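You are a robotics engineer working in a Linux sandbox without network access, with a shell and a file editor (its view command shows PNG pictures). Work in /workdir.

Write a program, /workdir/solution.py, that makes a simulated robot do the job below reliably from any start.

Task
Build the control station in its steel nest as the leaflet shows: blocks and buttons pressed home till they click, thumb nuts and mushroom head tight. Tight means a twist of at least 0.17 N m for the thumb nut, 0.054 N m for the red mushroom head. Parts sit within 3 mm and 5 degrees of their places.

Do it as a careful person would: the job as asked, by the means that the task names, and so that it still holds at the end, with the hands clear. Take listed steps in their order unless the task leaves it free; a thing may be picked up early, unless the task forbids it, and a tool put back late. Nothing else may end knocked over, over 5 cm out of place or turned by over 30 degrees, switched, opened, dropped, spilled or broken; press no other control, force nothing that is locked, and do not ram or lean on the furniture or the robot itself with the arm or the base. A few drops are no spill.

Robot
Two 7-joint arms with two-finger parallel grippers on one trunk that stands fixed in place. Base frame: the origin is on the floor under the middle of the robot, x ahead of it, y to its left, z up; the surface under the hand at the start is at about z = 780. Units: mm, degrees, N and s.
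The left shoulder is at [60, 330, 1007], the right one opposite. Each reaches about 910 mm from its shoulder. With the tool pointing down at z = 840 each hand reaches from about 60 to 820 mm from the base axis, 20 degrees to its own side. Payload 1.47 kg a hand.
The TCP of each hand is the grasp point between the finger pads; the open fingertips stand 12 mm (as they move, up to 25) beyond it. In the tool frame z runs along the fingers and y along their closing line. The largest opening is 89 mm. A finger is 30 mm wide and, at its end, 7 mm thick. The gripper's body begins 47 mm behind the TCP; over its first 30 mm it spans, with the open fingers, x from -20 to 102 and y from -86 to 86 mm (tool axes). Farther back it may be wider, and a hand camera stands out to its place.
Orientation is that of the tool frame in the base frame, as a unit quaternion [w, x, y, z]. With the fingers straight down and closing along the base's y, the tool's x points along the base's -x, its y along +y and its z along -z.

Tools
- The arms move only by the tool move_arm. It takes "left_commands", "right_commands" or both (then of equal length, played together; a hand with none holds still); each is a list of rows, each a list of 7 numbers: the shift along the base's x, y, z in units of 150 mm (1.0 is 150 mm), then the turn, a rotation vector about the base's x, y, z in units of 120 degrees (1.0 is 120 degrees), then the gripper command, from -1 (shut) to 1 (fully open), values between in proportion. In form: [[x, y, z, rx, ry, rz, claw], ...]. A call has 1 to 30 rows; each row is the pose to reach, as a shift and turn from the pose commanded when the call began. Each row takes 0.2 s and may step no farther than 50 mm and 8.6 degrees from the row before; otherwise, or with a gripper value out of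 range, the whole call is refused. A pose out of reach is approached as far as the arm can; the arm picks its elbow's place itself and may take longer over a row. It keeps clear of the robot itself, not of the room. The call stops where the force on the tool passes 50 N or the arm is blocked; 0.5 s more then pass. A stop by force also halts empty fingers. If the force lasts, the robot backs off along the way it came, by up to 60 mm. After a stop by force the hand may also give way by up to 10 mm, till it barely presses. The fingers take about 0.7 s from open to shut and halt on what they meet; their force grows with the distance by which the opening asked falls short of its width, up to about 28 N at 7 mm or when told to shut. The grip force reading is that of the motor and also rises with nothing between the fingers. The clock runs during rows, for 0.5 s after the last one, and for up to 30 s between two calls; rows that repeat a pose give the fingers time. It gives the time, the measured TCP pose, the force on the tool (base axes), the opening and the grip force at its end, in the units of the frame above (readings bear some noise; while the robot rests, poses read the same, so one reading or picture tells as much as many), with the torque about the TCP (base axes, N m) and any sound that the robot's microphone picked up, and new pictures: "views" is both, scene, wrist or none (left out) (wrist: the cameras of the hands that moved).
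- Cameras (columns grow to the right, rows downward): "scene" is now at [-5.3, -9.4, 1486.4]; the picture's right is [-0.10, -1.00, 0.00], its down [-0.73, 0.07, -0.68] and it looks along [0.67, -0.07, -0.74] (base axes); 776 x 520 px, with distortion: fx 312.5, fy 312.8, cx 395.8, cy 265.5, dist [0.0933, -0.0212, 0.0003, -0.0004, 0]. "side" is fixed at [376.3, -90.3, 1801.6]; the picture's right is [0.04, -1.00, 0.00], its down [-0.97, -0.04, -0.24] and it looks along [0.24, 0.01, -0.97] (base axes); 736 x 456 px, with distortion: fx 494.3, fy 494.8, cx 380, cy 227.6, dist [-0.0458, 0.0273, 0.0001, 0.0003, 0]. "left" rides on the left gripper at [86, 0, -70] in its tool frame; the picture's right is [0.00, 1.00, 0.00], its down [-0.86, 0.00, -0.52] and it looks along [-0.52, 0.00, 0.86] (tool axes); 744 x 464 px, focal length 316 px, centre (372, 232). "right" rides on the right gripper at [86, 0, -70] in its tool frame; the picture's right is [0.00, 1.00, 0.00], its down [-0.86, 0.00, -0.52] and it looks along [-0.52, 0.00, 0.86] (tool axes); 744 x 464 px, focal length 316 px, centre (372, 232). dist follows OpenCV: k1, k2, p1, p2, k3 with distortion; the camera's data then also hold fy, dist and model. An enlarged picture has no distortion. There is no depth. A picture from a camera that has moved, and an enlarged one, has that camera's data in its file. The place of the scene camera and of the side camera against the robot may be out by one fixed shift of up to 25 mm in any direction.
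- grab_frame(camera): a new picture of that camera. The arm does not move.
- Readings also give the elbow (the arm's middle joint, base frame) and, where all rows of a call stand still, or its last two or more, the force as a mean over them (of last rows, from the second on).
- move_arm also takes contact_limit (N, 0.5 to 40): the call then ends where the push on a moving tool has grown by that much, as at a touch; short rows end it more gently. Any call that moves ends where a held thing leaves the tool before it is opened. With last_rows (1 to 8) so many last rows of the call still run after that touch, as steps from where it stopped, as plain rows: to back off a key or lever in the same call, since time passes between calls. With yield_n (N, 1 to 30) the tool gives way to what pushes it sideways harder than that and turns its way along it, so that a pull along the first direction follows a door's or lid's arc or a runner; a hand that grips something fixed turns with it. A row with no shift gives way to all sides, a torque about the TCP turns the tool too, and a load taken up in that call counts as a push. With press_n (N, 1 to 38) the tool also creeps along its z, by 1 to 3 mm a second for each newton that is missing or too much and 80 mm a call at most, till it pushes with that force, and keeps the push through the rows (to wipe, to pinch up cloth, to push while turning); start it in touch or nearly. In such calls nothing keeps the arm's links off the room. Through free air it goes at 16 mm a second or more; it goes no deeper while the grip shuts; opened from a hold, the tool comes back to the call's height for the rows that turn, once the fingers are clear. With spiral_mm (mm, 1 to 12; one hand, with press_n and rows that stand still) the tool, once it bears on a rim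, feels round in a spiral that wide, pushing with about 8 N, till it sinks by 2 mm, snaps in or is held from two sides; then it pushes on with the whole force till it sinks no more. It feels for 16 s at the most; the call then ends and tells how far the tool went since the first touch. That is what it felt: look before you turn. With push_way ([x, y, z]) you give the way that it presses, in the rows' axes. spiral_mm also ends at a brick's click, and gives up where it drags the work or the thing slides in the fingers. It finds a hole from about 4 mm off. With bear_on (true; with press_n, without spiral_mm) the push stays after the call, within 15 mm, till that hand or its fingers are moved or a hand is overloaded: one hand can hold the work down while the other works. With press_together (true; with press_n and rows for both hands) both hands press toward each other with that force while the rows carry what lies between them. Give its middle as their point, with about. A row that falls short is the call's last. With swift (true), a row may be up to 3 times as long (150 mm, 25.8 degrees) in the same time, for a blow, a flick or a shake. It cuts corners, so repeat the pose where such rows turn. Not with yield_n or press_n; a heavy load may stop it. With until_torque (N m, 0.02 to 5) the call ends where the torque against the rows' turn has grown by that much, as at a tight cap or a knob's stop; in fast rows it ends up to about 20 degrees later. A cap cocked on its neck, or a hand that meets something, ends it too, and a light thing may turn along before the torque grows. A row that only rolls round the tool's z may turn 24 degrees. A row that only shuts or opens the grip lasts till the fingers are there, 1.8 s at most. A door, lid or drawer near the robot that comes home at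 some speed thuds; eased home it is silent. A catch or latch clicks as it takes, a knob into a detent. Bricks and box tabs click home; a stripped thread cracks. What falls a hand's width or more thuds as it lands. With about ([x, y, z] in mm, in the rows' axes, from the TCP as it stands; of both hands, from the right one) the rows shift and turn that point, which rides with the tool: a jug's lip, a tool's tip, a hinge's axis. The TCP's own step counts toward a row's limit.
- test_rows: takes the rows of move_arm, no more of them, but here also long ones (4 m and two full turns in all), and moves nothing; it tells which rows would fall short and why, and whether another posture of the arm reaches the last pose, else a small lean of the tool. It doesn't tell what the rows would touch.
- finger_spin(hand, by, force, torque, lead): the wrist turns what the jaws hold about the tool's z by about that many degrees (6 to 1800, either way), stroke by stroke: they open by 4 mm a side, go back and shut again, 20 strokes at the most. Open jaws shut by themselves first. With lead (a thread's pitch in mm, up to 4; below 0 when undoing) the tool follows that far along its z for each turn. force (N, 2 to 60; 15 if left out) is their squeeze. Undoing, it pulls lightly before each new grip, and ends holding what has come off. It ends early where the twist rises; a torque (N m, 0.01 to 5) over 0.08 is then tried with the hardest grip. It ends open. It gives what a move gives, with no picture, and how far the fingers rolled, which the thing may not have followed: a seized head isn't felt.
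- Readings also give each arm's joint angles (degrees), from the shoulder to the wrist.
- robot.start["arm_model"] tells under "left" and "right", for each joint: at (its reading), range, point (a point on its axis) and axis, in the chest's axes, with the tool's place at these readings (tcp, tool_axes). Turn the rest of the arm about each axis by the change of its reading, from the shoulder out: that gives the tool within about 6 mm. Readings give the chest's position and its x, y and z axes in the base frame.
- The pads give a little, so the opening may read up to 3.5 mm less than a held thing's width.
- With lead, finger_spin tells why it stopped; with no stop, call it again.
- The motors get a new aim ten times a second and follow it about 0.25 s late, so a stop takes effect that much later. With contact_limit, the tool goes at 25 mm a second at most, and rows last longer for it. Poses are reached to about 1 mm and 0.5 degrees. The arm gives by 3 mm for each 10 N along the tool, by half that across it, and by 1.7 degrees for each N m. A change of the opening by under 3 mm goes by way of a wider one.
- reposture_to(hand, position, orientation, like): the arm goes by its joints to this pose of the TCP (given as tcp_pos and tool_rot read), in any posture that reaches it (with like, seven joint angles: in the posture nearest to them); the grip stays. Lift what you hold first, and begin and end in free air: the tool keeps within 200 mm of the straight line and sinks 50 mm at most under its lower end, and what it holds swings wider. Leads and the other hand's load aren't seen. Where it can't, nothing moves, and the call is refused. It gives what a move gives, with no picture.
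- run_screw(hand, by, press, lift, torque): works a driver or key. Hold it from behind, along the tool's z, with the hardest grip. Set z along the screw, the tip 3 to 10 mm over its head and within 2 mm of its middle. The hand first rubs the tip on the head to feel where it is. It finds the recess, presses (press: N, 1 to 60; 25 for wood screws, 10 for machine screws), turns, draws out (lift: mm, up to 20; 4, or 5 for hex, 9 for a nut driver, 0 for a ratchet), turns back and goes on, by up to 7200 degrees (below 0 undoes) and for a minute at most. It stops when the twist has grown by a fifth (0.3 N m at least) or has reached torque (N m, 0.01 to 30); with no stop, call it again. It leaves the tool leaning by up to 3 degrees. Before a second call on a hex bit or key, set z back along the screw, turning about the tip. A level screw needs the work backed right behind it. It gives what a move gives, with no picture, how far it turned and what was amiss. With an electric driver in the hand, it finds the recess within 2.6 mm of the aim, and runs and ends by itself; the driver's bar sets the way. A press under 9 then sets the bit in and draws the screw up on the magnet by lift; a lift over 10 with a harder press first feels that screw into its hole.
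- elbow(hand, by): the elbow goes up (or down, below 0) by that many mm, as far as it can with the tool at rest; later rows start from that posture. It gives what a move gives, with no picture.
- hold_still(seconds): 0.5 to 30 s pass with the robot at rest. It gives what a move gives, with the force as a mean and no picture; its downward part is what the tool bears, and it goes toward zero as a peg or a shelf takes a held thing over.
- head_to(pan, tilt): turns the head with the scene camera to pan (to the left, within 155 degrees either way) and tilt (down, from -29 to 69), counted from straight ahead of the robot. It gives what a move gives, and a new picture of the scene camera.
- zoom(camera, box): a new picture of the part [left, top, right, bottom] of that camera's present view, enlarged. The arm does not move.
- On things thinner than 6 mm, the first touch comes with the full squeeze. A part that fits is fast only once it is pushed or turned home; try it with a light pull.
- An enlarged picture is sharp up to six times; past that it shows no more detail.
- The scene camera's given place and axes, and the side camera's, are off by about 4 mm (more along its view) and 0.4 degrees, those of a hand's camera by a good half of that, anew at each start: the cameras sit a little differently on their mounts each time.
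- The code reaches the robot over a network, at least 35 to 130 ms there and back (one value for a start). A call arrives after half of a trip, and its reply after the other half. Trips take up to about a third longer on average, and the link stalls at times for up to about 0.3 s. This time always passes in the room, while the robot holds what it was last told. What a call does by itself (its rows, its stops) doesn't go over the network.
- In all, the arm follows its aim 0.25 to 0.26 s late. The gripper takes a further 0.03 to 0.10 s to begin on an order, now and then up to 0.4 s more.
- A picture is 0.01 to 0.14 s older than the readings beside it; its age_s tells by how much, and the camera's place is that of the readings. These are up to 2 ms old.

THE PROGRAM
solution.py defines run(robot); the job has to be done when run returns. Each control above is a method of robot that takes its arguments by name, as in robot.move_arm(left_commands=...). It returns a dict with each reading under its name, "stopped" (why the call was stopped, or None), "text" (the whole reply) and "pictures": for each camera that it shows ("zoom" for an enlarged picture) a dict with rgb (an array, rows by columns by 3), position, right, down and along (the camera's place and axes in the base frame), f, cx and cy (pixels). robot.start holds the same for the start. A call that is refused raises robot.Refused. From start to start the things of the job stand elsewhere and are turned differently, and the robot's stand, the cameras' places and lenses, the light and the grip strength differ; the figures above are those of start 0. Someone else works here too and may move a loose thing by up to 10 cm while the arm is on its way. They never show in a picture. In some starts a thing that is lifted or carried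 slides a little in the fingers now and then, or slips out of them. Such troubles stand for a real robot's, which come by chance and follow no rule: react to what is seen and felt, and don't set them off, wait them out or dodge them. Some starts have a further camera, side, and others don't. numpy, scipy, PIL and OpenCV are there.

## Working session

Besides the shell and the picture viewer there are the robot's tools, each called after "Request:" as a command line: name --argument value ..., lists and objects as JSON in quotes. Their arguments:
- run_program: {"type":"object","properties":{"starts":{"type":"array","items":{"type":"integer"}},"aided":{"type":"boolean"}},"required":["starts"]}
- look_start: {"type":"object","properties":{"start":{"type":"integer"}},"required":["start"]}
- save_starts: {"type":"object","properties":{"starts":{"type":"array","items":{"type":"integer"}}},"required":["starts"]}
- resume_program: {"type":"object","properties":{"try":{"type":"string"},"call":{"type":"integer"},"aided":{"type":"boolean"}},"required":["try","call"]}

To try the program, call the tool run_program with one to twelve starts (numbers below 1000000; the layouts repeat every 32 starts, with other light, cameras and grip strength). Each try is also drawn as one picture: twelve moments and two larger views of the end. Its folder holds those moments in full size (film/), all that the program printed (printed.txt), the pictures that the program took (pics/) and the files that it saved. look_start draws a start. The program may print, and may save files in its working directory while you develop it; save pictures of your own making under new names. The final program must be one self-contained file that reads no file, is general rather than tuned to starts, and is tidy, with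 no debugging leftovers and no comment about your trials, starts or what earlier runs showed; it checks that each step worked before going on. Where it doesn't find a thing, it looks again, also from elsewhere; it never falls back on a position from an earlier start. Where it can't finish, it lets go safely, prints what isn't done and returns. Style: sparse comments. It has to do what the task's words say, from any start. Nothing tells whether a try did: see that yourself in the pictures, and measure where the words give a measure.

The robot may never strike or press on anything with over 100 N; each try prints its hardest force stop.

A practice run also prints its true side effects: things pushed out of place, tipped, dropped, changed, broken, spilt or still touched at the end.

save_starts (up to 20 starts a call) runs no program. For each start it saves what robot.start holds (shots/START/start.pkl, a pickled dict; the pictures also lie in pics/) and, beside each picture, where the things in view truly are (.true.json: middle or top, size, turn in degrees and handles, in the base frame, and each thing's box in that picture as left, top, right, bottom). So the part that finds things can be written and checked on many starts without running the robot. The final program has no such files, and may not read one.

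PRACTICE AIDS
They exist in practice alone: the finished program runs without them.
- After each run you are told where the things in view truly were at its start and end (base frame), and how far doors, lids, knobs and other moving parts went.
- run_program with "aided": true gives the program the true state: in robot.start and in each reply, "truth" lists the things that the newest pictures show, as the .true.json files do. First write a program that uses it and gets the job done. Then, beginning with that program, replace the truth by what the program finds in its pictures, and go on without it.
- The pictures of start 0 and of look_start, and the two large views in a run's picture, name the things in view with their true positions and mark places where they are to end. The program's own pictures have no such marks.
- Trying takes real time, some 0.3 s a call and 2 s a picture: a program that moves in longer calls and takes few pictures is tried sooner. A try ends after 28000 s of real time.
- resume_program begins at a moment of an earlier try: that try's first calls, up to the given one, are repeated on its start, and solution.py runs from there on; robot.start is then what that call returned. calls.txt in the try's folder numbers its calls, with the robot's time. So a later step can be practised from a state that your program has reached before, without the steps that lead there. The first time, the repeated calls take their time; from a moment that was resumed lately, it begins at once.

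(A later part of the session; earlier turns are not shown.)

```bash
cd /workdir; sed -n 1,250p dev/g_task.py
```

```text
# ---------------------------------------------------------------- the job

class Step:
    """A part's seat on its base; it meets the base at entry over that seat, and a thread begins at thread."""

    def __init__(self, shape, base, offset, entry, hover=42, push=8, click=False, thread=0, pitch=0, torque=0, claw=0):
        self.shape, self.base, self.offset, self.entry, self.hover = shape, base, offset, entry, hover
        self.push, self.click, self.thread, self.pitch, self.torque = push, click, thread, pitch, torque
        self.claw, self.part, self.turned, self.done = claw, None, 0, False

    def seat(self, bench):
        return bench.placed(self.base).pose @ self.offset


def leaflet():
    return [Step(BOX, NEST, Pose([0, 0, 10]), 8),
            *[Step(BLOCKS[colour], BOX, Pose([x, 0, 4]), 7, push=15, click=True) for colour, x in PLACES.items()],
            *[Step(GLAND, BOX, upright([104.5 * end, 0, 10], 90 - 90 * end), 20, push=6) for end in (1, -1)],
            Step(COVER, BOX, Pose([0, 0, 30]), 17, hover=48),
            *[Step(NUT, COVER, Pose([x, 0, 22]), 14, push=3, thread=6, pitch=1, torque=0.18) for x in STUDS],
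            *[Step(BUTTONS[colour], COVER, Pose([x, 0, 12]), 10, push=14, click=True) for colour, x in PLACES.items()],
            # Only just gripped: a firm hand on the head would work the actuator out of its catch.
            Step(MUSHROOM, BUTTONS[RED], Pose([0, 0, 28]), 13, push=1.5, thread=7.5, pitch=1.25, torque=0.08, claw=39)]


SURVEY_BOX = 140, 0, 604, 289
STATIONS = [((560, 480, 320), -90, 0), ((560, 300, 320), -90, 0), ((530, 130, 320), -90, 0), ((470, 130, 260), 15, -20),
            ((530, 150, 320), 90, 0), ((560, 350, 320), 90, 0), ((480, 380, 260), 45, -20)]
FAR_STATIONS = [((480, 380, 300), 40, -48), ((480, 130, 300), 10, -48)]
FEEL_AROUND = np.vstack([radius * rim(1, 0.5)[start::step, :2] for radius, start, step in ((0.8, 0, 3), (1.6, 1, 2), (2.4, 0, 1))])
TORQUE_NOISE = 0.09


class Scout:
    """Moves the hands about, and keeps the map of the bench up to date."""

    def __init__(self, robot):
        self.arms = [Arm(robot, "left"), Arm(robot, "right")]
        self.bench, self.leads = Bench(), []

    def park(self, arm):
        if not arm.pose.near(arm.rest, 10, 10):
            arm.move(*route(arm, Room(self.bench), arm.rest))
            if arm.elbow_aside > 60:
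                arm.take_posture(arm.rest)

    def go(self, arm, goal):
        for other in self.arms:
            if other is not arm:
                self.park(other)
        room = Room(self.bench)
        arm.move(*route(arm, room, room.lifted(arm, goal)))
        if arm.elbow_aside > 150:
            arm.lift_elbow()

    def stereo_views(self, arm, pose):
        arm.claw, views = FULL_OPENING, []
        for side in (-1, 1):
            self.go(arm, pose.shifted(side * pose.R @ CAMERA.R @ [26, 14, 0]))
            views.append(arm.view(SURVEY_BOX))
        return views

    def tour(self, shift=(0, 0, 0)):
        """Pairs of views down on the bench, and across it."""
        views, far_views = [], []
        for arm in self.arms:
            for stations, taken in ((STATIONS, views), (FAR_STATIONS, far_views)):
                for (x, y, z), yaw, lean in stations:
                    place = vec(x, y * arm.side, self.bench.height + z) + shift
                    taken += self.stereo_views(arm, tool_pose(place, yaw * arm.side, lean))
        return views, far_views

    def finger_close_up(self, arm):
        for yaw in (-50, 50, -90):
            self.go(arm, tool_pose([430, 250 * arm.side, self.bench.height + 150], yaw * arm.side))
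            view = arm.look(arm.pose(vec(*product((-15, 15), (-59, 59), (-22, 14)))), margin=18)
            view.fingers = Thing(finger_shape(FULL_OPENING), view.tool)
            if calibrate_on_fingers(view) > 0.75:
                return view
        raise Trouble("the hand camera does not show its fingers clearly")

    def get_ready(self):
        bench = self.bench
        for arm in self.arms:
            arm.grip(FULL_OPENING)
            arm.take_posture(arm.rest)
        close_ups = [self.finger_close_up(arm) for arm in self.arms]
        views, far_views = self.tour()
        for arm in self.arms:
            balance(arm.lens, [view for view in views if view.lens is arm.lens])
        bench.search(views, WORK_AREA)
        for rough, reaches in ((True, (6, 4, 3, 2, 1.5)), (False, (2, 1.5, 1))):
            level = [bench.laid(thing) for thing in bench.things
                     if thing.shape not in TRAYS and (rough or thing.level)]
            bench.height += calibrate(close_ups, views, level, reaches)
            bench.review(views)
        self.take_stock(views, far_views)

    def take_stock(self, views, far_views):
        self.bench.search(views, WORK_AREA)
        self.bench.map_out(views, far_views)
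        self.leads = self.bench.lumps()[-5:]

    def look_around(self, point):
        arm = min(self.arms, key=lambda arm: np.linalg.norm(point - arm.shoulder))
        out = (point - arm.shoulder) * [1, 1, 0]
        place = arm.shoulder + unit(out) * np.clip(np.linalg.norm(out) - 30, 350, 580)
        place[0], place[2] = max(place[0], 340), self.bench.height + 250
        return [view for turn in (-60, 60) for view in self.stereo_views(arm, tool_pose(place, bearing(out) + turn))]

    def lose(self, part):
        for group in (self.bench.loose, self.bench.built):
            if part in group:
                group.remove(part)
        self.leads.append(part.middle)

    def find(self, shape):
        """Follows up the leads on all that is missing, and if need be tours the bench again from other places."""
        bench = self.bench
        for shift in ((-40, 0, -30), (20, 0, 30), None):
            while self.leads and bench.missing():
                point = self.leads.pop()
                views = self.look_around(point)
                bench.review(views)
                for fallen in (False, True):
                    if bench.missing():
                        bench.search(views, (point[:2] - 170, point[:2] + 170), fallen)
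            self.leads.clear()
            if any(thing.shape is shape for thing in bench.loose + bench.fixed):
                return
            if shift:
                views, far_views = self.tour(shift)
                bench.review(views)
                self.take_stock(views, far_views)
                self.leads += [thing.middle for thing in bench.built[:1]]
        raise Trouble(f"the {shape.name} was not found")


class Handler(Scout):
    """Picks parts up and puts them down."""

    def confirm(self, arm, part):
        """Refits the part in a close picture."""
        view, others = arm.look(part.cloud, margin=25), self.bench.around(part)
        found = self.bench.refined(part, [view] + part.views[:4] * (not part.level), others)
        if judge(found, [view], others)[0] < CERTAIN:
            found = best([self.bench.refined(part, [view], others), self.bench.best_turned(part, [view])])
        if found.score < SURE:
            self.bench.refuted.append(part)
            self.lose(part)
            raise Trouble("it is not where it was")
        part.adopt(found)

    def sight_load(self, arm, view):
        """Updates where the part sits in the fingers; True if the picture shows it clearly."""
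        shape, pose, axes = arm.held.shape, view.tool @ arm.held.pose, about_z(tool_yaw(view.tool))
        found = fit(Thing(shape, pose), [view], (1.5, 0.5, 0.05, 0.05, 0.05, 1), (), (2.5, 1.5, 1, 0.7), axes)
        if not found.pose.near(pose, 0.5, 1) or not 0 < arm.held.edge_score < found.edge_score + 0.1:
            starts = [nudged(pose, np.r_[0, 0, -drop, turn * axes[:, 1]], view.tool([0, 0, 15]))
                      for drop, turn in product((0, 4), (0, -10, 10))]
            free = [fit(Thing(shape, start), [view], (3, 0.5, 3, 2, 8, 1), (), axes=axes) for start in starts]
            found = plainer(found, max(free, key=lambda thing: thing.edge_score))
        if found.edge_score > SURE:
            arm.held.pose, arm.held.edge_score = view.tool.inverse() @ found.pose, found.edge_score
        view.loads.append(Thing(shape, view.tool @ arm.held.pose))
        return found.edge_score > SURE

    def pick(self, part, transfer, claw):
        arm, grip = transfer.arm, transfer.grip
        planned = part.pose @ transfer.pick_spin @ grip.pose
        arm.claw = grip.opening
        self.go(arm, planned.raised(HOVER))
        self.confirm(arm, part)
        pose = part.pose @ transfer.pick_spin
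        tool = pose @ grip.pose
        if not tool.near(planned, 12, 15) or effort(arm, tool) + Room(self.bench, part).crowding(tool, grip) == np.inf:
            raise Trouble("it needs another grip")
        arm.settle(tool.raised(HOVER - 10), 0.8, 2)
        if arm.feel(tool, 4) and not arm.pose.near(tool, 3, 3):
            self.lose(part)
            raise Trouble("something is in the way of the fingers")
        if not arm.pose.near(tool, 1.5, 2):
            arm.feel(tool, 4)
        arm.grip(0)
        if abs(arm.width - grip.width + 1) > 3.5:
            self.lose(part)
            raise Trouble("the fingers missed it")
        if claw:
            arm.grip(grip.opening)
            arm.grip(claw)
        x, _, z = arm.pose.inverse()(pose.p)
        self.bench.loose.remove(part)
        arm.held = Thing(part.shape, Pose([x, 0, z], grip.pose.R.T))
        if not self.sight_load(arm, arm.look(part.cloud)) or arm.feel(arm.aim.raised(22), 10):
            self.lose(self.let_go(arm))
            raise Trouble("the fingers have no good hold")

    def let_go(self, arm, play=7):
        part, arm.held = arm.load, None
        arm.grip(arm.width + play)
        return part

    def put_down(self, arm, pose):
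        self.go(arm, pose.raised(HOVER) @ arm.held.pose.inverse())
        clear = self.sight_load(arm, arm.look(arm.load.cloud))
        tool = pose @ arm.held.pose.inverse()
        arm.feel(tool.raised(-5), 3)
        early = arm.pose.p[2] - tool.p[2]
        if early > 12 and not arm.tried[arm.held]:
            arm.tried[arm.held] += 1
            self.bench.bare[np.linalg.norm(self.bench.bare[:, :2] - pose.p[:2], axis=1) < 60, 2] = 0
            raise Trouble("the spot is taken")
        part = self.bench.laid(self.let_go(arm))
        self.bench.loose.append(part)
        if early > 4 or not clear:
            self.lose(part)
        arm.move(arm.aim.raised(HOVER), step=20)

    def empty_hands(self):
        for arm in self.arms:
            if arm.held and arm.claw:
                arm.grip(0)
            if arm.held and arm.width < 10:
                self.lose(self.let_go(arm))
            elif arm.held:
                room, shape, hold = Room(self.bench), arm.held.shape, arm.held.pose.inverse()
                rests = [max(shape.rests, key=lambda rest: rest[2] @ arm.load.pose.R[2])]
                poses = (spot @ spin for spot in free_spots(room, shape, arm.pose.p, rests) for spin in spins(shape))
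                fitting = (pose for pose in poses if effort(arm, pose @ hold) < 2 and room.for_arm(arm, pose @ hold) > 1)
                self.put_down(arm, next(fitting, self.bench.laid(arm.load).pose))
            elif arm.claw == 0:
                arm.grip(arm.width + 8)

    def relay(self, part, seat=None):
        """A move to a free spot: upright and in reach of the seat, or on its side if it stands on its head."""
        room, shape, overturned = Room(self.bench, part), part.shape, part.pose.tilt > 135
        source, goal = Site(room, shape, part.pose), seat and Site(room, shape, seat)
        near = (part.pose.p + seat.p) / 2 if seat and part.pose.tilt < 45 else part.pose.p
        for spot in islice(free_spots(room, shape, near, shape.rests[1:-1] if overturned else shape.rests[:1]), 60):
            stop = Site(room, shape, spot)
            if overturned or not seat or best_transfer(self.arms, stop, goal, 9):
                there = best_transfer(self.arms, source, stop, 24)
                if there:
                    return there
        return None

    def plan(self, shape, seat):
        """The next move: a part to its seat, or to a spot from where it can get there, or a neighbour out of its way."""
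```

```bash
cd /workdir; sed -n 250,490p dev/g_task.py
```

```text
        """The next move: a part to its seat, or to a spot from where it can get there, or a neighbour out of its way."""
        parts, moves = [thing for thing in self.bench.loose if thing.shape is shape], []
        for part in parts:
            room = Room(self.bench, part)
            direct = best_transfer(self.arms, Site(room, shape, part.pose), Site(room, shape, seat), 14)
            relay = None if direct and direct.cost < 9 else self.relay(part, seat)
            moves += [(move.cost + 5 * (move is relay), part, move, move is direct) for move in (direct, relay) if move]
        if moves:
            return min(moves, key=first)[1:]
        centres = vec(seat.p, *[part.middle for part in parts])
        for distance, other in sorted(((gap(other.cloud, centres, centres), other) for other in self.bench.loose), key=first):
            relay = distance < 60 and other not in parts and self.relay(other)
            if relay:
                return other, relay, False
        for part in parts:
            self.bench.refuted.append(part)
            self.lose(part)
        raise Trouble("no hand can get hold of it")


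class Builder(Handler):
    """Puts the parts in their places."""

    def __init__(self, robot):
        super().__init__(robot)
        self.steps = leaflet()

    def sight_seat(self, step, views):
        base = self.bench.placed(step.base)
        found = fit(base, views, (1.5, 1.5, 0.05, 0.05, 0.05, 0.3), self.bench.around(base), (4, 2.5, 1.5, 1, 0.7))
        return (found if found.edge_score > SURE else base).pose @ step.offset

    def feel_in(self, arm, step, seat):
        """Slides the part about under a light push till it sinks in; True if it did."""
        push = min(3, step.push)
        arm.press(push, rows=6)
        for offset in FEEL_AROUND:
            miss = arm.load.pose.p - seat.p
            if miss[2] < step.entry - 2.8:
                return True
            caught = miss[2] < step.entry - 1.5 or np.linalg.norm(arm.force[:2]) > 5
            arm.press(push, rows=3, slide=0.15 * arm.force[:2] if caught else np.clip(offset - miss[:2], -2, 2))
        return False

    def enter(self, arm, step, transfer):
        """Brings the held part over its seat and lowers it in; gives the seat as seen from close by."""
        def tool(height):
            return (seat @ transfer.goal_spin).raised(height) @ arm.held.pose.inverse()

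        def sight():
            views.append(arm.look(arm.load.cloud, window))
            if not self.sight_load(arm, views[-1]):
                raise Trouble("it sits badly in the fingers")
            return self.sight_seat(step, views)

        seat, views, aside = step.seat(self.bench), [], min(70, step.shape.radius + 12)
        window = self.bench.placed(step.base).cloud
        window = window[np.linalg.norm(window - seat.p, axis=1) < step.shape.radius + 35]
        self.go(arm, min((tool(step.hover) @ Pose([0, y, 0]) for y in (-aside, aside)), key=arm.strain))
        seat = sight()
        for _ in range(2):
            if effort(arm, tool(step.thread)) + Room(self.bench).crowding(tool(step.thread), transfer.grip) == np.inf:
                raise Trouble("it cannot be put in with this hold")
            arm.move(tool(step.hover))
            arm.move(tool(step.entry + 5), step=15)
            seat = sight()
            arm.settle(tool(step.entry + 3))
            if self.feel_in(arm, step, seat):
                return seat
            arm.move(tool(step.entry + 8), step=15)
            seat = sight()
        raise Trouble("it does not go in")

    def push_home(self, arm, step, seat, clicks):
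        for push in (step.push, step.push + 10 * step.click, step.push + 18 * step.click):
            arm.press(push, rows=8)
            down = arm.load.pose.p[2] - seat.p[2] < step.thread + 2.5
            if arm.clicks > clicks if step.click else down:
                return
        arm.press(1)
        if not step.click or not arm.feel(arm.aim.raised(8), 5) or not down:
            arm.feel(arm.aim.raised(step.entry + 5), 10)
            if arm.stopped:
                self.lose(self.let_go(arm))
            raise Trouble("it does not go home")

    def seated(self, step, part, views, height):
        """The part as the views show it, if that is at this height over its seat."""
        seat, others = step.seat(self.bench).raised(height), self.bench.around(part)
        expected = min((seat @ spin for spin in spins(step.shape)), key=lambda pose: np.linalg.norm(pose.R - part.pose.R))
        found = fit(Thing(step.shape, expected), views, (1, 1, 0.3, 0.3, 0.3, 1), others, (2.5, 1.5, 1))
        return found if found.score > DOUBTFUL and found.pose.near(expected, 2.8, 4) else None

    def verify(self, arm, step, part, height=0):
        arm.move(arm.aim.raised(50), step=20)
        return (self.seated(step, part, [arm.look(part.cloud, margin=40)], height)
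                or self.seated(step, part, self.look_around(part.middle), height))

    def install(self, arm, step, transfer):
        clicks = arm.clicks
        self.push_home(arm, step, self.enter(arm, step, transfer), clicks)
        part = self.let_go(arm, transfer.grip.opening - transfer.grip.width)
        step.part = self.verify(arm, step, part, step.thread) or (part if step.click else None)
        if step.part is None:
            self.lose(part)
            raise Trouble("it is not in its place")
        self.bench.built.append(step.part)
        step.turned, step.done = 0, not step.thread

    def widest_stroke(self, step):
        """The arm, the grip and the yaws between which the part is best turned."""
        room, place, strokes = Room(self.bench, step.part), step.seat(self.bench).p, []
        for arm, grip in product(self.arms, [grip for grip in GRIPS[step.shape] if grip.centred and grip.cost < 4]):
            yaws = bearing(place - arm.shoulder) + 180 + np.arange(145, -146, -10)
            tools = [upright(place, yaw) @ grip.pose for yaw in yaws]
            costs = [max(effort(arm, tool), room.crowding(tool, grip) - 6) for tool in tools]
            for free, run_of in groupby(zip(costs, yaws), key=lambda pair: pair[0] < np.inf):
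                own_costs, own_yaws = zip(*run_of)
                if free and len(own_yaws) > 4:
                    cost = 60 / len(own_yaws) + np.mean(own_costs) + grip.cost + arm.tried[step]
                    strokes.append((cost + arm.pose.near(arm.rest, 10, 10), arm, grip, own_yaws[0], own_yaws[-1]))
        if not strokes:
            raise Trouble("no hand can turn it")
        return min(strokes, key=first)[1:]

    def tighten(self, arm, step, most, about):
        """Turns on in small steps; True as soon as the readings leave no doubt that it is tight."""
        twists = []
        for _ in range(int(most / 2.5)):
            arm.turn(2.5, about)
            twists.append(arm.torque[2])
            if any(np.mean(twists[-n:]) - TORQUE_NOISE / np.sqrt(n) > step.torque for n in range(1, len(twists) + 1)):
                return True
            if len(twists) > 11 and np.mean(twists[-12:]) < 0.3 * step.torque:
                break
        return False

    def nip_up(self, arm, step, most, about):
        """Tightens with fingers that slip before they can do harm; True if the twist was reached."""
        arm.turn(min(40, most - 15), about, until_torque=step.torque)
        tight = "torque" in arm.stopped
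        if tight:
            arm.turn(15, about)
        return tight

    def screw(self, step):
        """Turns the part down its thread stroke by stroke, and the last bit gently."""
        arm, grip, start, end = self.widest_stroke(step)
        arm.tried[step] += 1
        place, felt = step.part.pose.p * [1, 1, 0] + step.seat(self.bench).p * UP, False
        about, needed = None if grip.pose.tilt > 179 else place, 360 * step.thread / step.pitch
        finish = self.nip_up if step.claw else self.tighten
        arm.claw = grip.opening
        self.go(arm, upright(place, start).raised(step.thread + 30) @ grip.pose)
        for count in range(int((needed + 1440) / (start - end))):
            height = max(0, step.thread * (1 - step.turned / needed) - 0.5)
            arm.settle(upright(place, start).raised(height) @ grip.pose, 0.6, 2)
            arm.grip(max(0, step.claw - 0.8 * felt))
            if abs(arm.width - grip.width) > 4:
                break
            if felt and finish(arm, step, min(100, start - end), about):
                step.done = True
                break
            if not felt:
                if count == 0:
                    arm.press(step.push, rows=4)
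                arm.turn(start - end, about, until_torque=0.62 * step.torque)
            stroke = (start - tool_yaw(arm.pose) + 10) % 360 - 10
            step.turned += stroke
            felt = not felt and step.turned > needed * (0.6 if "torque" in arm.stopped else 1.25)
            arm.grip(grip.opening)
            arm.turn(-max(stroke, 1), about)
        arm.grip(grip.opening)
        down = self.verify(arm, step, step.part)
        step.done = step.done and down is not None
        if down:
            step.part.adopt(down)
            step.turned = max(step.turned, 0.7 * needed)
        elif any(self.verify(arm, step, step.part, height) for height in (step.thread, step.thread / 2)):
            step.turned = min(step.turned, needed / 3)
        else:
            self.lose(step.part)
            step.part = None
        if not step.done:
            raise Trouble("it is not tight")

    def advance(self, step):
        self.empty_hands()
        if step.part:
            return self.screw(step)
        self.find(step.shape)
        part, transfer, direct = self.plan(step.shape, step.seat(self.bench).raised(step.thread))
        transfer.arm.tried[transfer.grip] += 1
        self.pick(part, transfer, step.claw * direct)
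        if direct:
            self.install(transfer.arm, step, transfer)
        else:
            self.put_down(transfer.arm, transfer.goal)
        transfer.arm.tried[transfer.grip] -= 1

    def build(self):
        self.get_ready()
        self.find(NEST)
        for step in self.steps:
            for _ in range(14):
                if not step.done:
                    attempt(step.shape.name, self.advance, step)
            if not step.done:
                break

    def stand_clear(self):
        self.empty_hands()
        for arm in self.arms:
            self.park(arm)


def attempt(what, action, *arguments):
    try:
        action(*arguments)
        return True
    except Trouble as trouble:
        print(f"{what}: {trouble}")
        return False


def run(robot):
    builder = Builder(robot)
    attempt("looking over the bench", builder.build)
    for _ in range(3):
        if attempt("standing clear", builder.stand_clear):
            break
    left = [step.shape.name for step in builder.steps if not step.done]
    print("Not done: " + ", ".join(left) if left else "The control station is built.")
```

```bash
cd /workdir; cat dev/a_base.py dev/f_plan.py
```

```text
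"""Builds the control station in its nest, guided by the two hand cameras."""
from collections import Counter
from functools import lru_cache
from itertools import groupby, islice, product
from operator import itemgetter

import cv2
import numpy as np
from scipy import ndimage
from scipy.spatial import KDTree
from scipy.spatial.transform import Rotation

UP = np.array([0.0, 0.0, 1.0])
TOOL_DOWN = np.diag([-1.0, 1.0, -1.0])
first = itemgetter(0)


def vec(*values):
    return np.array(values, float)


def unit(v):
    return v / np.maximum(np.linalg.norm(v, axis=-1, keepdims=True), 1e-9)


def rot(rotvec):
    return Rotation.from_rotvec(rotvec, degrees=True).as_matrix()


def rotvec_of(R):
    return Rotation.from_matrix(R).as_rotvec(degrees=True)


def about_z(angle):
    return rot([0, 0, angle])


def wrap(angle, period=360):
    return (angle + period / 2) % period - period / 2


def bearing(v):
    return np.degrees(np.arctan2(v[1], v[0]))


def angle_between(a, b):
    return np.degrees(np.arccos(np.clip(a @ b, -1, 1)))


class Pose:
    def __init__(self, p=(0, 0, 0), R=np.eye(3)):
        self.p, self.R = np.array(p, float), R

    def __matmul__(self, other):
        return Pose(self(other.p), self.R @ other.R)

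    def __call__(self, points):
        return np.asarray(points, float) @ self.R.T + self.p

    def inverse(self):
        return Pose(-self.R.T @ self.p, self.R.T)

    def shifted(self, by):
        return Pose(self.p + by, self.R)

    def raised(self, by):
        return self.shifted(by * UP)

    def at_height(self, z):
        return self.raised(z - self.p[2])

    def near(self, other, mm, degrees):
        return np.linalg.norm(self.p - other.p) < mm and np.linalg.norm(rotvec_of(self.R @ other.R.T)) < degrees

    @property
    def yaw(self):
        return bearing(self.R[:, 0])

    @property
    def tilt(self):
        return angle_between(self.R[:, 2], UP)


def upright(p, yaw=0):
    return Pose(p, about_z(yaw))


def tool_pose(p, yaw, lean=0):
    """Fingers down; the hand camera looks toward yaw, and lean swings the fingers the other way."""
    return Pose(p, about_z(yaw) @ TOOL_DOWN @ rot([0, lean, 0]))


def tool_yaw(pose):
    return bearing(pose.R[:, 1]) - 90


class Trouble(Exception):
    pass


FULL_OPENING = 89.0
ROW_UNITS = vec(150, 150, 150, 120, 120, 120)
WRIST_REACH, WRIST_BEHIND, WRIST_ASIDE, MOST_TWIST = 636, 247, 76, 160
CAMERA = Pose([85.7, 0, -70], np.array([[0, -0.8562, -0.5167], [1, 0, 0], [0, -0.5167, 0.8562]]))
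FOCAL, PICTURE = 316.2, vec(744, 464)


def tip_reach(opening):
    return np.interp(opening, [0, 20, 29, 40, 56, 72, 89], [25, 25.4, 25.1, 24.3, 22, 18.3, 12.2])


# ---------------------------------------------------------------- grips and paths

HOVER, LEAST_GAP = 55, 0.8


class Grip:
    """A way to hold a shape, given by the pose of the pads' ends in the shape's frame."""

    def __init__(self, ends, width, play, cost):
        self.pose = ends @ Pose([0, 0, -tip_reach(width)])
        self.width, self.opening, self.cost = width, width + play, cost
        self.centred = not ends.p[:2].any() and ends.tilt > 149


def grips(width, turns, asides, heights, leans=(0, 12, 22, 30), plays=(12, 7), cost=0):
    """Grips from above in all combinations; the earlier a choice is listed, the better."""
    return [Grip(tool_pose(about_z(turn % 180) @ [aside, 0, height], turn, lean), width, play,
                 cost + abs(aside - asides[0]) / np.ptp(asides) * 2 + 1.5 * heights.index(height) + lean / 8 + k / 2)
            for turn, aside, height, lean, (k, play) in product(turns, asides, heights, leans, enumerate(plays))]


def righting_grips(width, turns, point):
    """Slanted grips round a point, with which a fallen part can be given a quarter turn."""
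    return [Grip(tool_pose(point, turn, lean) @ Pose([aside, 0, depth]), width, play, 10 + abs(aside) / 7 - depth / 4)
            for turn, lean, aside, depth, play in product(turns, (58, 66, -24, -32, 148, 156), (0, -7, 7), (7, 3), (12, 7))]


GRIPS = {BOX: grips(56, (0, 180), (0, -20, 20, -40, 40), (13, 18, 23.5), (0, 12, 22), plays=(16, 8)),
         COVER: grips(56, (0, 180), (0, -20, 20, -40, 40), (6, 12, 15.5), (0, 12, 22), plays=(16, 8)),
         GLAND: grips(20, (0, 180), (9, 12, 0), (6, 11.5, 15)) + righting_grips(20, (0, 180), (0, 0, 10))
         + grips(32, (90, 270), (0, -8, 8), (6, 11.5), cost=14),
         NUT: grips(24, (0,), (0, -7, 7), (5, 8, 11.5)) + righting_grips(24, (0,), (0, 0, 10)),
         MUSHROOM: grips(40, (0,), (0, -7, 7), (7, 11.5)) + righting_grips(40, (0,), (0, 0, 13)),
         **{shape: grips(29, (0,), (0, -8, 8), (13.5, 16, 9)) + righting_grips(29, (0,), (0, 0, 16))
            for shape in BUTTONS.values()},
         **{shape: grips(20, (90,), (0, -6, 6, -12, 12), (16, 21, 25)) + righting_grips(20, (90,), (0, 0, 18))
            + grips(BLOCK_LENGTHS[colour], (0,), (0, -8, 8), (16, 21, 25), cost=1)
            + righting_grips(BLOCK_LENGTHS[colour], (0,), (0, 0, 18)) for colour, shape in BLOCKS.items()}}


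def spins(shape):
    count = shape.symmetry or 24
    return [Pose(R=about_z(360 * k / count)) for k in range(count)]


def hand_boxes(opening, width):
    """Low and high corners, in the tool frame, of one side of the hand as it closes from opening to width."""
    tip, half = tip_reach(width), opening / 2
    boxes = vec((-15, 15, width / 2, half + 8, tip), (-8, 8, width / 2, half + 14, tip - 10),
                (-14, 14, 0, half + 16, tip - 38), (-14, 14, 0, half + 52, tip - 55),
                (-28, 28, 0, 56 + opening / 3, -45), (0, 103, 0, 22, -55), (-55, 55, 0, 60, -77))
    return np.c_[boxes[:, [0, 2]], np.full(len(boxes), -250)], boxes[:, [1, 3, 4]]


def gap(points, low, high):
    outside = np.maximum(np.maximum(low - points[:, None], points[:, None] - high), 0)
    return np.sqrt((outside ** 2).sum(-1).min(initial=1e4))


class Room:
    """The obstacles as they are now, but for one thing."""

    def __init__(self, bench, without=None):
        self.bench, self.points = bench, bench.obstacles(without)
        self.tree = KDTree(self.points[:, :2])

    def near(self, pose, radius):
        return self.points[self.tree.query_ball_point(pose.p[:2], radius)]

    def for_hand(self, tool, opening, width):
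        low, high = hand_boxes(opening, width)
        rise = np.minimum(low * tool.R[2], high * tool.R[2])
        lowest = tool.p[2] + (rise[:, 0] + rise[:, 2] - high[:, 1] * abs(tool.R[2, 1])).min()
        points = self.near(tool, 135 + 150 * np.hypot(*tool.R[2, :2]))
        local = tool.inverse()(points[points[:, 2] > lowest - 15])
        local[:, 1] = abs(local[:, 1])
        slim = (local[:, 0] < 30) & (local[:, 0] > -30) & (local[:, 1] < high[0, 1] + 25)
        return min(gap(local[slim | (local[:, 2] < -15)], low, high), lowest - self.bench.floor(tool.p), 15)

    def for_load(self, shape, pose):
        points = self.near(Pose(pose(shape.middle)), shape.radius + 20)
        return gap(pose.inverse()(points), shape.low, shape.high)

    def for_arm(self, arm, tool):
        if arm.held:
            return min(self.for_hand(tool, arm.width, arm.width), self.for_load(arm.held.shape, tool @ arm.held.pose))
        return self.for_hand(tool, max(arm.claw, arm.width), min(arm.claw, arm.width))

    def lifted(self, arm, tool):
        return next((tool.raised(z) for z in range(0, 200, 10) if self.for_arm(arm, tool.raised(z)) > 8), tool)

    def crowding(self, tool, grip):
        """How tight it is for the hand here, and on its way down."""
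        room = self.for_hand(tool, grip.opening, grip.width)
        if room > LEAST_GAP and tool.R[2, 2] > -0.99:
            room = min(room, *[self.for_hand(tool.raised(z), grip.opening, grip.width) for z in (15, 35)])
        return max(0, 6 / room - 1) if room > LEAST_GAP else np.inf


def effort(arm, tool):
    """The arm's strain here and on its way down; the fingers must close along the level."""
    return max(arm.strain(tool), arm.strain(tool.raised(HOVER))) if abs(tool.R[2, 1]) < 0.45 else np.inf


class Site:
    """A pose of a shape, with the best spin of each grip there."""

    def __init__(self, room, shape, pose):
        self.room, self.shape, self.pose, self.known = room, shape, pose, {}

    def best(self, arm, grip):
        if (arm, grip) not in self.known:
            tools = [(self.pose @ spin @ grip.pose, spin) for spin in spins(self.shape)]
            found = np.inf, None
            for cost, tool, spin in sorted(((effort(arm, tool), tool, spin) for tool, spin in tools), key=first):
                if cost < found[0] - 0.3:
                    found = min(found, (cost + self.room.crowding(tool, grip), spin), key=first)
            self.known[arm, grip] = found
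        return self.known[arm, grip]


class Transfer:
    def __init__(self, cost, arm, grip, source, goal):
        self.cost, self.arm, self.grip = cost, arm, grip
        self.pick_spin, self.goal_spin = source.best(arm, grip)[1], goal.best(arm, grip)[1]
        self.goal = goal.pose @ self.goal_spin


def best_transfer(arms, source, goal, limit=np.inf):
    found = None
    for grip in sorted(GRIPS[source.shape], key=lambda grip: grip.cost):
        for arm in arms:
            cost = grip.cost + 2 * arm.tried[grip]
            for site in (source, goal):
                cost += site.best(arm, grip)[0] if cost < limit else 0
            if cost < limit:
                found, limit = Transfer(cost, arm, grip, source, goal), cost
    return found


def free_spots(room, shape, near, rests):
    """Poses on bare bench, the handiest first."""
    bare = room.bench.bare
    bare = bare[bare[:, 2] > min(shape.radius, 40) + 6]
    spare = np.minimum(bare[:, 2] + 15, room.tree.query(bare[:, :2])[0]) - min(shape.radius, 40)
    merit = np.linalg.norm(bare[:, :2] - near[:2], axis=1) - 6 * spare.clip(max=50) + 2 * (400 - bare[:, 0]).clip(0)
    chosen = []
    for x, y, _ in bare[spare > 15][np.argsort(merit[spare > 15])]:
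        if all(np.hypot(x - a, y - b) > 55 for a, b in chosen):
            chosen.append((x, y))
            for rest, yaw in product(rests, (90, 0, 45, 135, 270, 180) if shape.symmetry or rests[0][2, 2] < 1 else (0,)):
                pose = upright([x, y, room.bench.height], yaw) @ shape.resting(rest)
                if room.for_load(shape, pose) > 12:
                    yield pose


def route(arm, room, goal):
    """Way points to the goal, as low as keeps the hand and its load clear."""
    start = arm.aim

    def drawn_in(pose):
        out = (pose.p - arm.shoulder) * [1, 1, 0]
        return pose.shifted(-unit(out) * np.clip(np.linalg.norm(out) - 520, 0, 160))

    hanging = start.p[2] - (start @ arm.held.pose)(arm.held.shape.cloud)[:, 2].min() if arm.held else 26
    reach = max(WRIST_REACH, arm.posture(start)[0], arm.posture(goal)[0]) + 4
    options = []
    for z in max(room.bench.height + 44 + hanging, min(start.p[2], goal.p[2])) + vec(0, 15, 30, 50, 75, 110, 160):
        up, over = start.at_height(max(z, start.p[2])), goal.at_height(max(z, goal.p[2]))
        for ways in ([up, over], [up, drawn_in(up), drawn_in(over), over]):
            poses = arm.path(ways, 20, 10)[len(arm.path([up], 20, 10)) - 1:]
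            if all(arm.posture(pose)[0] < reach for pose in poses):
                options.append((min(room.for_arm(arm, pose) for pose in poses), ways + [goal]))
                if options[-1][0] > 12:
                    return options[-1][1]
    gap_left, ways = max(options, key=first, default=(0, None))
    if gap_left < LEAST_GAP:
        raise Trouble("there is no clear way")
    return ways
```

```bash
cd /workdir; cat dev/e_bench.py dev/z_debug.py dev/r0.py /tmp/slant.py
```

```text
# ---------------------------------------------------------------- the bench

FIXTURES = [NEST, *TRAYS]
PARTS = [BOX, COVER, MUSHROOM, *BLOCKS.values(), *BUTTONS.values(), NUT, NUT, GLAND, GLAND]
WORK_AREA = (280, -600), (880, 680)
CERTAIN, SURE, DOUBTFUL = 0.6, 0.42, 0.28
RIM_WIDTHS = (2.6, 0), (-2.6, 0), (0, 2.6), (0, -2.6)


class Bench:
    """Where the things of the job are, and what else is in the way."""

    def __init__(self):
        self.height = 780.0
        self.fixed, self.loose, self.built, self.refuted = [], [], [], []
        self.clutter, self.bare = np.zeros((0, 3)), np.zeros((0, 3))

    @property
    def things(self):
        return self.fixed + self.loose + self.built

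    def missing(self):
        shapes = FIXTURES + PARTS
        for thing in self.things:
            shapes.remove(thing.shape)
        return shapes

    def placed(self, shape):
        return next(thing for thing in self.fixed + self.built if thing.shape is shape)

    def floor(self, point):
        in_tray = any(thing.shape in TRAYS and thing.covers(point, -2) for thing in self.fixed)
        return self.height + 4 * in_tray

    def around(self, thing):
        return [other for other in self.things if other is not thing
                and np.linalg.norm(other.middle - thing.middle) < other.shape.radius + thing.shape.radius + 50]

    def obstacles(self, without=None):
        points = np.vstack([self.clutter, *[thing.cloud for thing in self.things if thing is not without]])
        return points[points[:, 2] > self.height + 5.5]

    def laid(self, thing):
        """The thing lying flat on the face that is nearest to the bench."""
        ups = [thing.pose.R @ rest[2] for rest in thing.shape.rests]
        up = max(ups, key=lambda v: v[2])
        pose = nudged(thing.pose, np.r_[0, 0, 0, unit(np.cross(up, UP)) * angle_between(up, UP)], thing.middle)
        floor = self.height if thing.shape in FIXTURES else self.floor(thing.middle)
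        return Thing(thing.shape, pose.raised(floor - pose(thing.shape.cloud)[:, 2].min()))

    def refined(self, thing, views, others, reaches=(3, 2, 1.2)):
        """Fits the thing as it would stand on the bench, or else as it may lean on something."""
        level = fit(self.laid(thing), views, (4, 4, 0.1, 0.1, 0.1, 10), others, reaches)
        if thing.shape in TRAYS:
            slips = [Thing(thing.shape, level.pose @ Pose([x, y, 0])) for x, y in RIM_WIDTHS]
            return best([level] + [fit(slip, views, (2, 2, 0.1, 0.1, 0.1, 1), others, (1.5, 1)) for slip in slips])
        return plainer(level, fit(thing, views, (4, 4, 3, 6, 6, 10), others, reaches))

    def best_turned(self, thing, views):
        shape, others = thing.shape, self.around(thing)
        if shape.large:
            poses = [thing.pose @ Pose(R=about_z(yaw)) for yaw in range(0, 360 // shape.symmetry, 180)]
        else:
            poses = likely_poses(self.laid(thing), views, others)
        return best(self.refined(Thing(shape, pose), views, others, (4, 3, 2, 1.2)) for pose in poses)

    def candidates(self, shape, overhead, rests, floors, count):
        """Fits for the likeliest places, till enough of them are certain."""
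        taken = [thing for thing in self.things if thing.shape not in TRAYS and shape not in TRAYS
                 and (len(floors) == 1 or not thing.shape.large)]
        rough, found = [], []
        for rest, floor in product(rests, floors):
            for pose in overhead.proposals(shape, rest, floor, count, taken):
                thing = Thing(shape, pose)
                rough.append(fit(thing, showing(thing, overhead.views, 8 if shape.large else 4), (6, 6, 3, 1, 1, 10),
                                 self.around(thing), (12, 8, 5, 3, 2) if shape.large else (5, 3, 2)))
        for thing in sorted(rough, key=lambda thing: -thing.score)[:2 if shape.large else 7]:
            certain = [other for other in found if other.score > CERTAIN]
            if len(certain) < self.missing().count(shape) and not any(thing.meets(other) for other in certain):
                found.append(self.best_turned(thing, thing.views))
        return found

    def credible(self, thing):
        if thing.shape not in self.missing() or thing.score < SURE:
            return False
        if thing.score < CERTAIN and any(thing.shape is other.shape and thing.meets(other) for other in self.refuted):
            return False
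        others = [other for other in self.around(thing) if other.shape not in TRAYS]
        return thing.shape.large or not any(thing.meets(other) for other in others)

    def review(self, views):
        """Refits what the views show, and forgets loose parts that are gone from their places."""
        for thing in self.loose + self.fixed * (not self.built):
            others = self.around(thing)
            seen = [view for view in showing(thing, views, 8 if thing.shape.large else 5)
                    if view.outline(thing, others)[2] > 0.6]
            if len(seen) > 1:
                found = self.refined(thing, seen, others)
                if found.score > DOUBTFUL:
                    thing.adopt(found)
                elif thing in self.loose:
                    self.loose.remove(thing)

    def search(self, views, area, fallen=False):
        """Looks in the views for all that is missing; fallen things may lie any way up, and on the work."""
        overhead = Overhead(views, *area)
        floors = [self.height + z for z in ((2, 16, 62) if fallen else (2,))]
        for group in ([NEST, BOX, COVER], TRAYS, PARTS[2:]):
            found = [thing for shape in dict.fromkeys(self.missing()) if shape in group
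                     for thing in self.candidates(shape, overhead, shape.rests if fallen else shape.rests[:1],
                                                  floors, 2 if shape.large else 3 if fallen else 16)]
            for thing in sorted(found, key=lambda thing: -thing.score):
                if self.credible(thing):
                    (self.fixed if thing.shape in FIXTURES else self.loose).append(thing)
        self.tidy()

    def tidy(self):
        """Drops the stereo points that belong to known things."""
        count = len(self.clutter)
        for thing in self.things:
            low = self.clutter[:, 2] < thing.cloud[:, 2].max() + (12 if thing.shape in TRAYS else 50)
            self.clutter = self.clutter[~(low & thing.covers(self.clutter, 13 if thing.shape.large else 8))]
        if len(self.clutter) < count:
            self.clutter = without_strays(self.clutter)

    def heaps(self):
        cells = ((self.clutter[:, :2] + 1000) // 10).astype(int).clip(0, 199)
        taken = np.zeros((200, 200), bool)
        taken[tuple(cells.T)] = True
        labels = ndimage.label(taken, np.ones((3, 3)))[0][tuple(cells.T)]
        return sorted((self.clutter[labels == label] for label in np.unique(labels)), key=len)

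    def map_out(self, views, far_views):
        """Maps the clutter, without the specks that seem to float, and the bare bench."""
        points = np.vstack([solid_points(views, self.height + 15), solid_points(far_views, self.height + 50)])
        self.clutter = without_strays(points[(points[:, 0] < 1000) & (abs(points[:, 1]) < 800)])
        self.tidy()
        solid = [heap for heap in self.heaps() if len(heap) > 30 or heap[:, 2].min() < self.height + 90]
        self.clutter = np.vstack([self.clutter[:0], *solid])
        overhead = Overhead(views, *WORK_AREA)
        room = overhead.CELL * ndimage.distance_transform_edt(overhead.layer(WOOD, self.height) > 0.7)
        self.bare = np.dstack([overhead.grid, room])[::5, ::5].reshape(-1, 3)

    def lumps(self):
        """The middles of the heaps of clutter that could be a small part."""
        return [heap.mean(0) for heap in self.heaps() if len(heap) > 12 and np.ptp(heap, axis=0).max() < 60
                and heap[:, 2].max() < self.height + 55 and heap[:, 0].min() < 820]


# ======== debug hooks (development only)
import pickle, time, traceback, functools
np.set_printoptions(suppress=True, linewidth=200, precision=2)
NAMES={'steel nest':NEST,'station box':BOX,'station cover':COVER,'cable gland':GLAND,'thumb nut':NUT,'red mushroom head':MUSHROOM,'green contact block':BLOCKS[GREEN],'blue lamp block':BLOCKS[BLUE],'red contact block':BLOCKS[RED],'green run button':BUTTONS[GREEN],'blue pilot lens':BUTTONS[BLUE],'stop actuator':BUTTONS[RED],'housing tray':TRAYS[0],'button tray':TRAYS[1]}
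class D: clock=0; n=0; truth=[]; log=[]; calls=0; out=None; t0=time.time(); views=[]; states=[]
def say(*a):
    if D.out is None: D.out=open('log.txt','w')
    print('[%4.0f c%d]'%(D.clock,D.calls),*a,file=D.out,flush=True)
class Spy:
    def __init__(s,r): s.r=r; s.start=r.start; s.Refused=r.Refused
    def __getattr__(s,name):
        def f(**k):
            D.calls+=1
            r=getattr(s.r,name)(**k); D.clock=r.get('clock',D.clock)
            if name=='zoom': D.truth=r.get('truth') or []
            else:
                x=[l for l in r['text'].split('\n') if not l.startswith(('left','right','chest','head','clock'))]
                if x: say('   >',name,[l[:150] for l in x])
            return r
        return f
def truth_of(shape,pose,T):
    c=pose(shape.middle); tt=[t for t in T if NAMES.get(t['name']) is shape]
    if not tt: return 'no truth'
    t=min(tt,key=lambda t:np.linalg.norm(c-t['centre']))
    return 'err xy %s foot %.1f yaw %.1f tilt %.1f/%s'%((c-t['centre'])[:2].round(1),pose(shape.cloud)[:,2].min()-t['foot_top_z'][0],wrap(pose.yaw-t['yaw'],360/shape.symmetry) if shape.symmetry else 0,pose.tilt,t.get('tilt'))
def hook(cls,name):
    def deco(g):
        f=getattr(cls,name)
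        setattr(cls,name,lambda *a,**k:g(f,*a,**k)); return g
    return deco
@hook(Arm,'view')
def _(f,arm,box):
    v=f(arm,box); D.n+=1; v.n=D.n; v.truth=D.truth; v.marks=[]
    D.log.append(dict(n=D.n,jpg=cv2.imencode('.jpg',v.rgb[...,::-1],[1,93])[1].tobytes(),given=(v.given.p,v.given.R),f=v.focal,centre=v.centre,hand=arm.name,w=arm.width,truth=D.truth,marks=v.marks,clock=D.clock,tcp=arm.pose.p))
    return v
def mark(view,tag,thing):
    view.marks.append((tag,thing.shape.name,thing.pose.p,thing.pose.R))
    say(' ',tag,'#%d'%view.n,thing.shape.name,'sc %.2f'%thing.score,thing.pose.p.round(1),truth_of(thing.shape,thing.pose,view.truth))
@hook(Arm,'read')
def _(f,arm,reply,aim=None):
    f(arm,reply,aim); arm.joints=np.round(reply[arm.name+'_joint angles']).astype(int)
@hook(Builder,'get_ready')
def _(f,b):
    f(b); T=[t for e in D.log for t in e['truth']]
    say('height %.2f'%b.bench.height,'missing',[s.name for s in b.bench.missing()],'clutter',len(b.bench.clutter),'leads',len(b.leads),'real %.0f'%(time.time()-D.t0))
    for t in b.bench.things: say('  thing',t.shape.name,'%.2f'%t.score,t.level,t.pose.p.round(),round(t.pose.yaw),truth_of(t.shape,t.pose,T))
    D.bench=([(t.shape.name,t.pose.p,t.pose.R) for t in b.bench.things],b.bench.clutter,b.bench.bare,b.bench.height)
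@hook(Builder,'plan')
def _(f,b,shape,seat):
    D.states.append((D.calls,shape.name,[[(t.shape.name,t.pose.p,t.pose.R) for t in g] for g in (b.bench.fixed,b.bench.loose,b.bench.built)]))
    part,t,direct=r=f(b,shape,seat); g=t.grip
    say('PLAN',part.shape.name,part.pose.p.round(),'direct' if direct else 'relay to %s'%t.goal.p.round(),t.arm.name,'cost %.1f'%t.cost,'w',g.width,'op',g.opening,(g.pose@Pose([0,0,tip_reach(g.width)])).p.round(1),'lean %.0f'%(180-g.pose.tilt),'real %.0f'%(time.time()-D.t0)); return r
@hook(Builder,'widest_stroke')
def _(f,b,step):
    arm,g,s,e=r=f(b,step); say('STROKE',arm.name,round(s),round(e),(g.pose@Pose([0,0,tip_reach(g.width)])).p.round(1),'op',g.opening,'lean %.0f'%(180-g.pose.tilt)); return r
@hook(Arm,'look')
def _(f,arm,*a,**k):
    D.view=f(arm,*a,**k); return D.view
@hook(Builder,'confirm')
def _(f,b,arm,part):
    try: f(b,arm,part)
    finally: mark(D.view,'confirm' if part.level else 'confirm(free)',part)
@hook(Builder,'sight_load')
def _(f,b,arm,view):
    p=arm.held.pose; r=f(b,arm,view)
    t=Thing(arm.held.shape,view.tool@arm.held.pose); t.score=arm.held.edge_score; mark(view,'load' if r else 'load UNCLEAR',t)
    if not p.near(arm.held.pose,1,2): say('      SHIFT',arm.held.pose.p-p.p,rotvec_of(arm.held.pose.R@p.R.T),'w',arm.width)
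    return r
@hook(Builder,'sight_seat')
def _(f,b,step,views):
    seat=f(b,step,views); base=Thing(step.base,seat@step.offset.inverse()); base.score=judge(base,views,b.bench.around(b.bench.placed(step.base)))[1]; mark(views[-1],'base',base); D.seat=seat
    say('      moved',seat.p-step.seat(b.bench).p); return seat
@hook(Builder,'seated')
def _(f,b,step,part,views,height):
    r=f(b,step,part,views,height); mark(views[0],'verify' if r else 'verify FAILED',r or part); say('      off seat',(r or part).pose.p-step.seat(b.bench).p); return r
@hook(Arm,'press')
def _(f,arm,force,*a,**k):
    o=lambda:((arm.pose@arm.held.pose).p-D.seat.p).round(1) if arm.held else arm.pose.p
    o0=o(); f(arm,force,*a,**k); say('  slide' if 'slide' in k else '  press',force,o0,'->',o(),'F',arm.force,'w',arm.width)
@hook(Arm,'settle')
def _(f,arm,goal,*a,**k):
    c=D.calls; f(arm,goal,*a,**k); say('  settle',D.calls-c,(arm.pose.p-goal.p).round(1),rotvec_of(arm.pose.R@goal.R.T).round(1))
@hook(Arm,'feel')
def _(f,arm,goal,*a,**k):
    r=f(arm,goal,*a,**k); say('  feel',r,(arm.pose.p-goal.p).round(1),'F',arm.force); return r
@hook(Arm,'turn')
def _(f,arm,deg,*a,**k):
    j=arm.twist; f(arm,deg,*a,**k)
    if arm.claw<arm.width-0.5 and deg>0: say('  roll %.0f did %.1f'%(deg,j-arm.twist),arm.pose.p,'T',arm.torque,'F',arm.force,'w',arm.width)
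@hook(Arm,'move')
def _(f,arm,*goals,**k):
    f(arm,*goals,**k)
    if not arm.pose.near(goals[-1],2.5,1.5) and k.get('step')!=20: say('  MOVE OFF',arm.name,arm.pose.p-goals[-1].p,goals[-1].p,arm.joints)
    if len(goals)>1: say('  went',arm.name,arm.pose.p.round(),round(tool_yaw(arm.pose)),arm.joints,'aside %.0f'%arm.elbow_aside,np.round(arm.posture(arm.pose)))
@hook(Arm,'lift_elbow')
def _(f,arm):
    f(arm); say('  ELBOW',arm.name,arm.joints,'aside %.0f'%arm.elbow_aside)
@hook(Arm,'take_posture')
def _(f,arm,pose):
    f(arm,pose); say('  POSTURE',arm.name,arm.joints,'aside %.0f'%arm.elbow_aside)
_init=Trouble.__init__
def _ti(s,*a): _init(s,*a); say('TROUBLE',*a)
Trouble.__init__=_ti
@hook(Bench,'search')
def _(f,b,views,area,*a,**k):
    before=list(b.things); t0=time.time(); f(b,views,area,*a,**k)
    if len(before)>8:
        T=[t for v in views for t in v.truth]; say('search',a,k,'%.0fs'%(time.time()-t0),'views',[v.n for v in views][::3],'missing',[s.name for s in b.missing()])
        for t in b.things:
            if t not in before: say('   found',t.shape.name,'%.2f'%t.score,t.pose.p.round(),truth_of(t.shape,t.pose,T))
_binit=Builder.__init__
def _bi(s,r): _binit(s,r); D.b=s
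Builder.__init__=_bi
_run=run
def run(robot):
    try: _run(Spy(robot))
    except Exception: say(traceback.format_exc()); print(traceback.format_exc()[-600:])
    import resource; say('END real %.0f'%(time.time()-D.t0),'cpu %.0f'%time.process_time(),'rss',resource.getrusage(0).ru_maxrss//1024)
    pickle.dump((D.log,{a.name:(a.lens.mount.p,a.lens.mount.R,a.lens.gain) for a in D.b.arms},getattr(D,'bench',None),D.states),open('views.pkl','wb'))
import numpy as np
from scipy.spatial.transform import Rotation
np.set_printoptions(suppress=True,precision=2,linewidth=200)
OUT=open('log.txt','w')
def say(*a): print(*a,file=OUT,flush=True)
class H:
    def __init__(s,robot,hand='right',ref=(449.7,-15.2,890.7)):
        s.robot,s.h,s.ref,s.claw,s.pops,s.snaps=robot,hand,np.array(ref),0,0,0; s.read(robot.start,'start')
    def read(s,r,tag):
        h=s.h; s.r=r; s.p=np.array(r[h+'_tcp_pos']); w,x,y,z=r[h+'_tool_rot']; s.R=Rotation.from_quat([x,y,z,w]).as_matrix()
        s.F=np.array(r[h+'_contact_force']); s.T=np.array(r[h+'_wrist_torque']); s.w=r[h+'_gripper_width']; s.j=r[h+'_joint angles'][6]
        s.pop='pop' in r['text']; s.pops+=s.pop; s.snaps+='snap' in r['text']
        x=[l for l in r['text'].split('\n') if not l.startswith(('left','right','chest','head','clock'))]
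        if tag or x: say(tag,*(s.p-s.ref).round(1),'F',*s.F,'T',*s.T,'w',s.w,'j',s.j,*x)
    def rows(s,rows,tag,**k):
        c=float(np.clip(2*s.claw/89-1,-1,1))
        R=[[float(v) for v in np.array(list(r)+[0]*(6-len(r)))/[150,150,150,120,120,120]]+[c] for r in rows]
        s.read(s.robot.move_arm(**{s.h+'_commands':R},**k),tag)
    def rel(s,d,tag='rel',step=10,**k):
        d=np.array(list(d)+[0]*(6-len(d)),float); n=int(1+max(np.linalg.norm(d[:3])/step,np.linalg.norm(d[3:])/8))
        s.rows([d*(i+1)/n for i in range(n)]+[d],tag,**k)
    def to(s,p,tag='to',**k): s.rel(s.ref+p-s.p,tag,**k)
    def grip(s,w,tag='grip'): s.claw=w; s.rows([[0]]*2,tag and '%s %s'%(tag,w))
    def press(s,f,n=6,**k): s.rows([[0]]*n,'press %s'%f,press_n=f,push_way=[0,0,-1],**k)
    def turn(s,deg,step=23,tag='turn',**k):
        n=int(np.ceil(abs(deg)/step))
        if 'press_n' in k: k['push_way']=[0,0,-1]
        s.rows([np.r_[0,0,0,s.R[:,2]*deg*(i+1)/n] for i in range(n)],tag and '%s %s'%(tag,deg),**k)
    def tr(s):
        r=s.robot.zoom(camera=s.h,box=[100,0,644,339])
        say('   TRUE',*['%s %s z%d y%d t%s |'%(t['name'][-4:],np.round(t['centre'][:2]).astype(int),t['foot_top_z'][0],t['yaw'],t.get('tilt')) for t in r['truth'] if t['name'] in ('red mushroom head','stop actuator','station cover')])
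STATES={8:('left',(597.0,132.0)),10:('left',(541.5,180.4)),11:('right',(451.8,164.4)),12:('right',(500.8,67.6))}
def begin(robot):
    for k,(h,xy) in STATES.items():
        if np.linalg.norm(np.array(robot.start[h+'_tcp_pos'][:2])-xy)<8: break
    s=H(robot,h,(*xy,890.7)); s.claw=52; say('state',k); return s
def wind(s,j=-135):
    while abs(j-s.j)>4: s.turn(float(np.clip(j-s.j,-280,280)),tag='')
def at(s,z,xy=(0,0),n=2):
    for _ in range(n): s.rel(s.ref+np.r_[xy,z]-s.p,tag='')
def mean(s,t=1.0):
    s.read(s.robot.hold_still(seconds=t),''); return s.F
def truth(s):
    r=s.robot.zoom(camera=s.h,box=[100,0,644,339]); T={t['name']:t for t in r['truth']}
    return ' '.join('%s %s z%d y%d t%s|'%(n[-4:],np.round(T[n]['centre'][:2]).astype(int),T[n]['foot_top_z'][0],T[n]['yaw'],T[n].get('tilt')) for n in ('red mushroom head','stop actuator','station cover') if n in T)
def rolltip(s,f=2.5,deg=280,n=1):
    at(s,32,n=1); s.grip(0,'')
    for _ in range(n):
        wind(s); at(s,26); s.press(f); s.turn(deg,press_n=f); s.rel([0,0,5],'')
    say(truth(s))
def probe(s,d,n,fmax=25):
    for i in range(n):
        s.rows([d,d],''); F=mean(s)
        say('   ',i,(s.p-s.ref).round(1),'F',F.round(1),'T',s.T,'w',s.w)
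        if s.pops or np.linalg.norm(F)>fmax: break
    say(truth(s))
def slant_pose(axis,heading,beta,r0,z,flip):
    d=about_z(heading)[:,0]; b=np.radians(beta)
    tz=np.sin(b)*d-np.cos(b)*UP; ty=(-np.cos(b)*d-np.sin(b)*UP)*flip
    R=np.c_[np.cross(ty,tz),ty,tz]
    return Pose(np.r_[axis,z]-r0*d-R@[0,52*flip,11.5],R)
def shot(robot,cam,box,name):
    from PIL import Image
    Image.fromarray(robot.zoom(camera=cam,box=box)['pictures']['zoom']['rgb']).save(name)
def slant(robot,s,heading,beta,r0,hand='left'):
    a=Arm(robot,hand); a.read(robot.hold_still(seconds=0.5))
    P=lambda r,z,f:slant_pose(s.ref[:2],heading,beta,r,z,f)
    say('strain',[(a.strain(P(r0,856,f)),np.round(a.posture(P(r0,856,f)))) for f in (1,-1)])
    f=min((1,-1),key=lambda f:a.strain(P(r0,856,f)))
    a.move(P(60,1000,f)); a.move(P(40,880,f)); a.move(P(30,860,f),step=10); a.settle(P(r0,860,f))
    say('at',(a.pose.p-P(r0,856,f).p).round(1),a.force,a.stopped)
    t=H(robot,hand,P(r0,856,f).p); t.claw=89; t.read(robot.hold_still(seconds=0.5),'')
    for F in (3,8,12,16,20,25):
        t.press(F,6)
        if t.snaps: break
    say(truth(s)); shot(robot,'right',[150,0,594,277],'a.png')
    t.press(1); t.rel([0,0,3]); t.rel(-about_z(heading)[:,0]*25); say(truth(s))
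```

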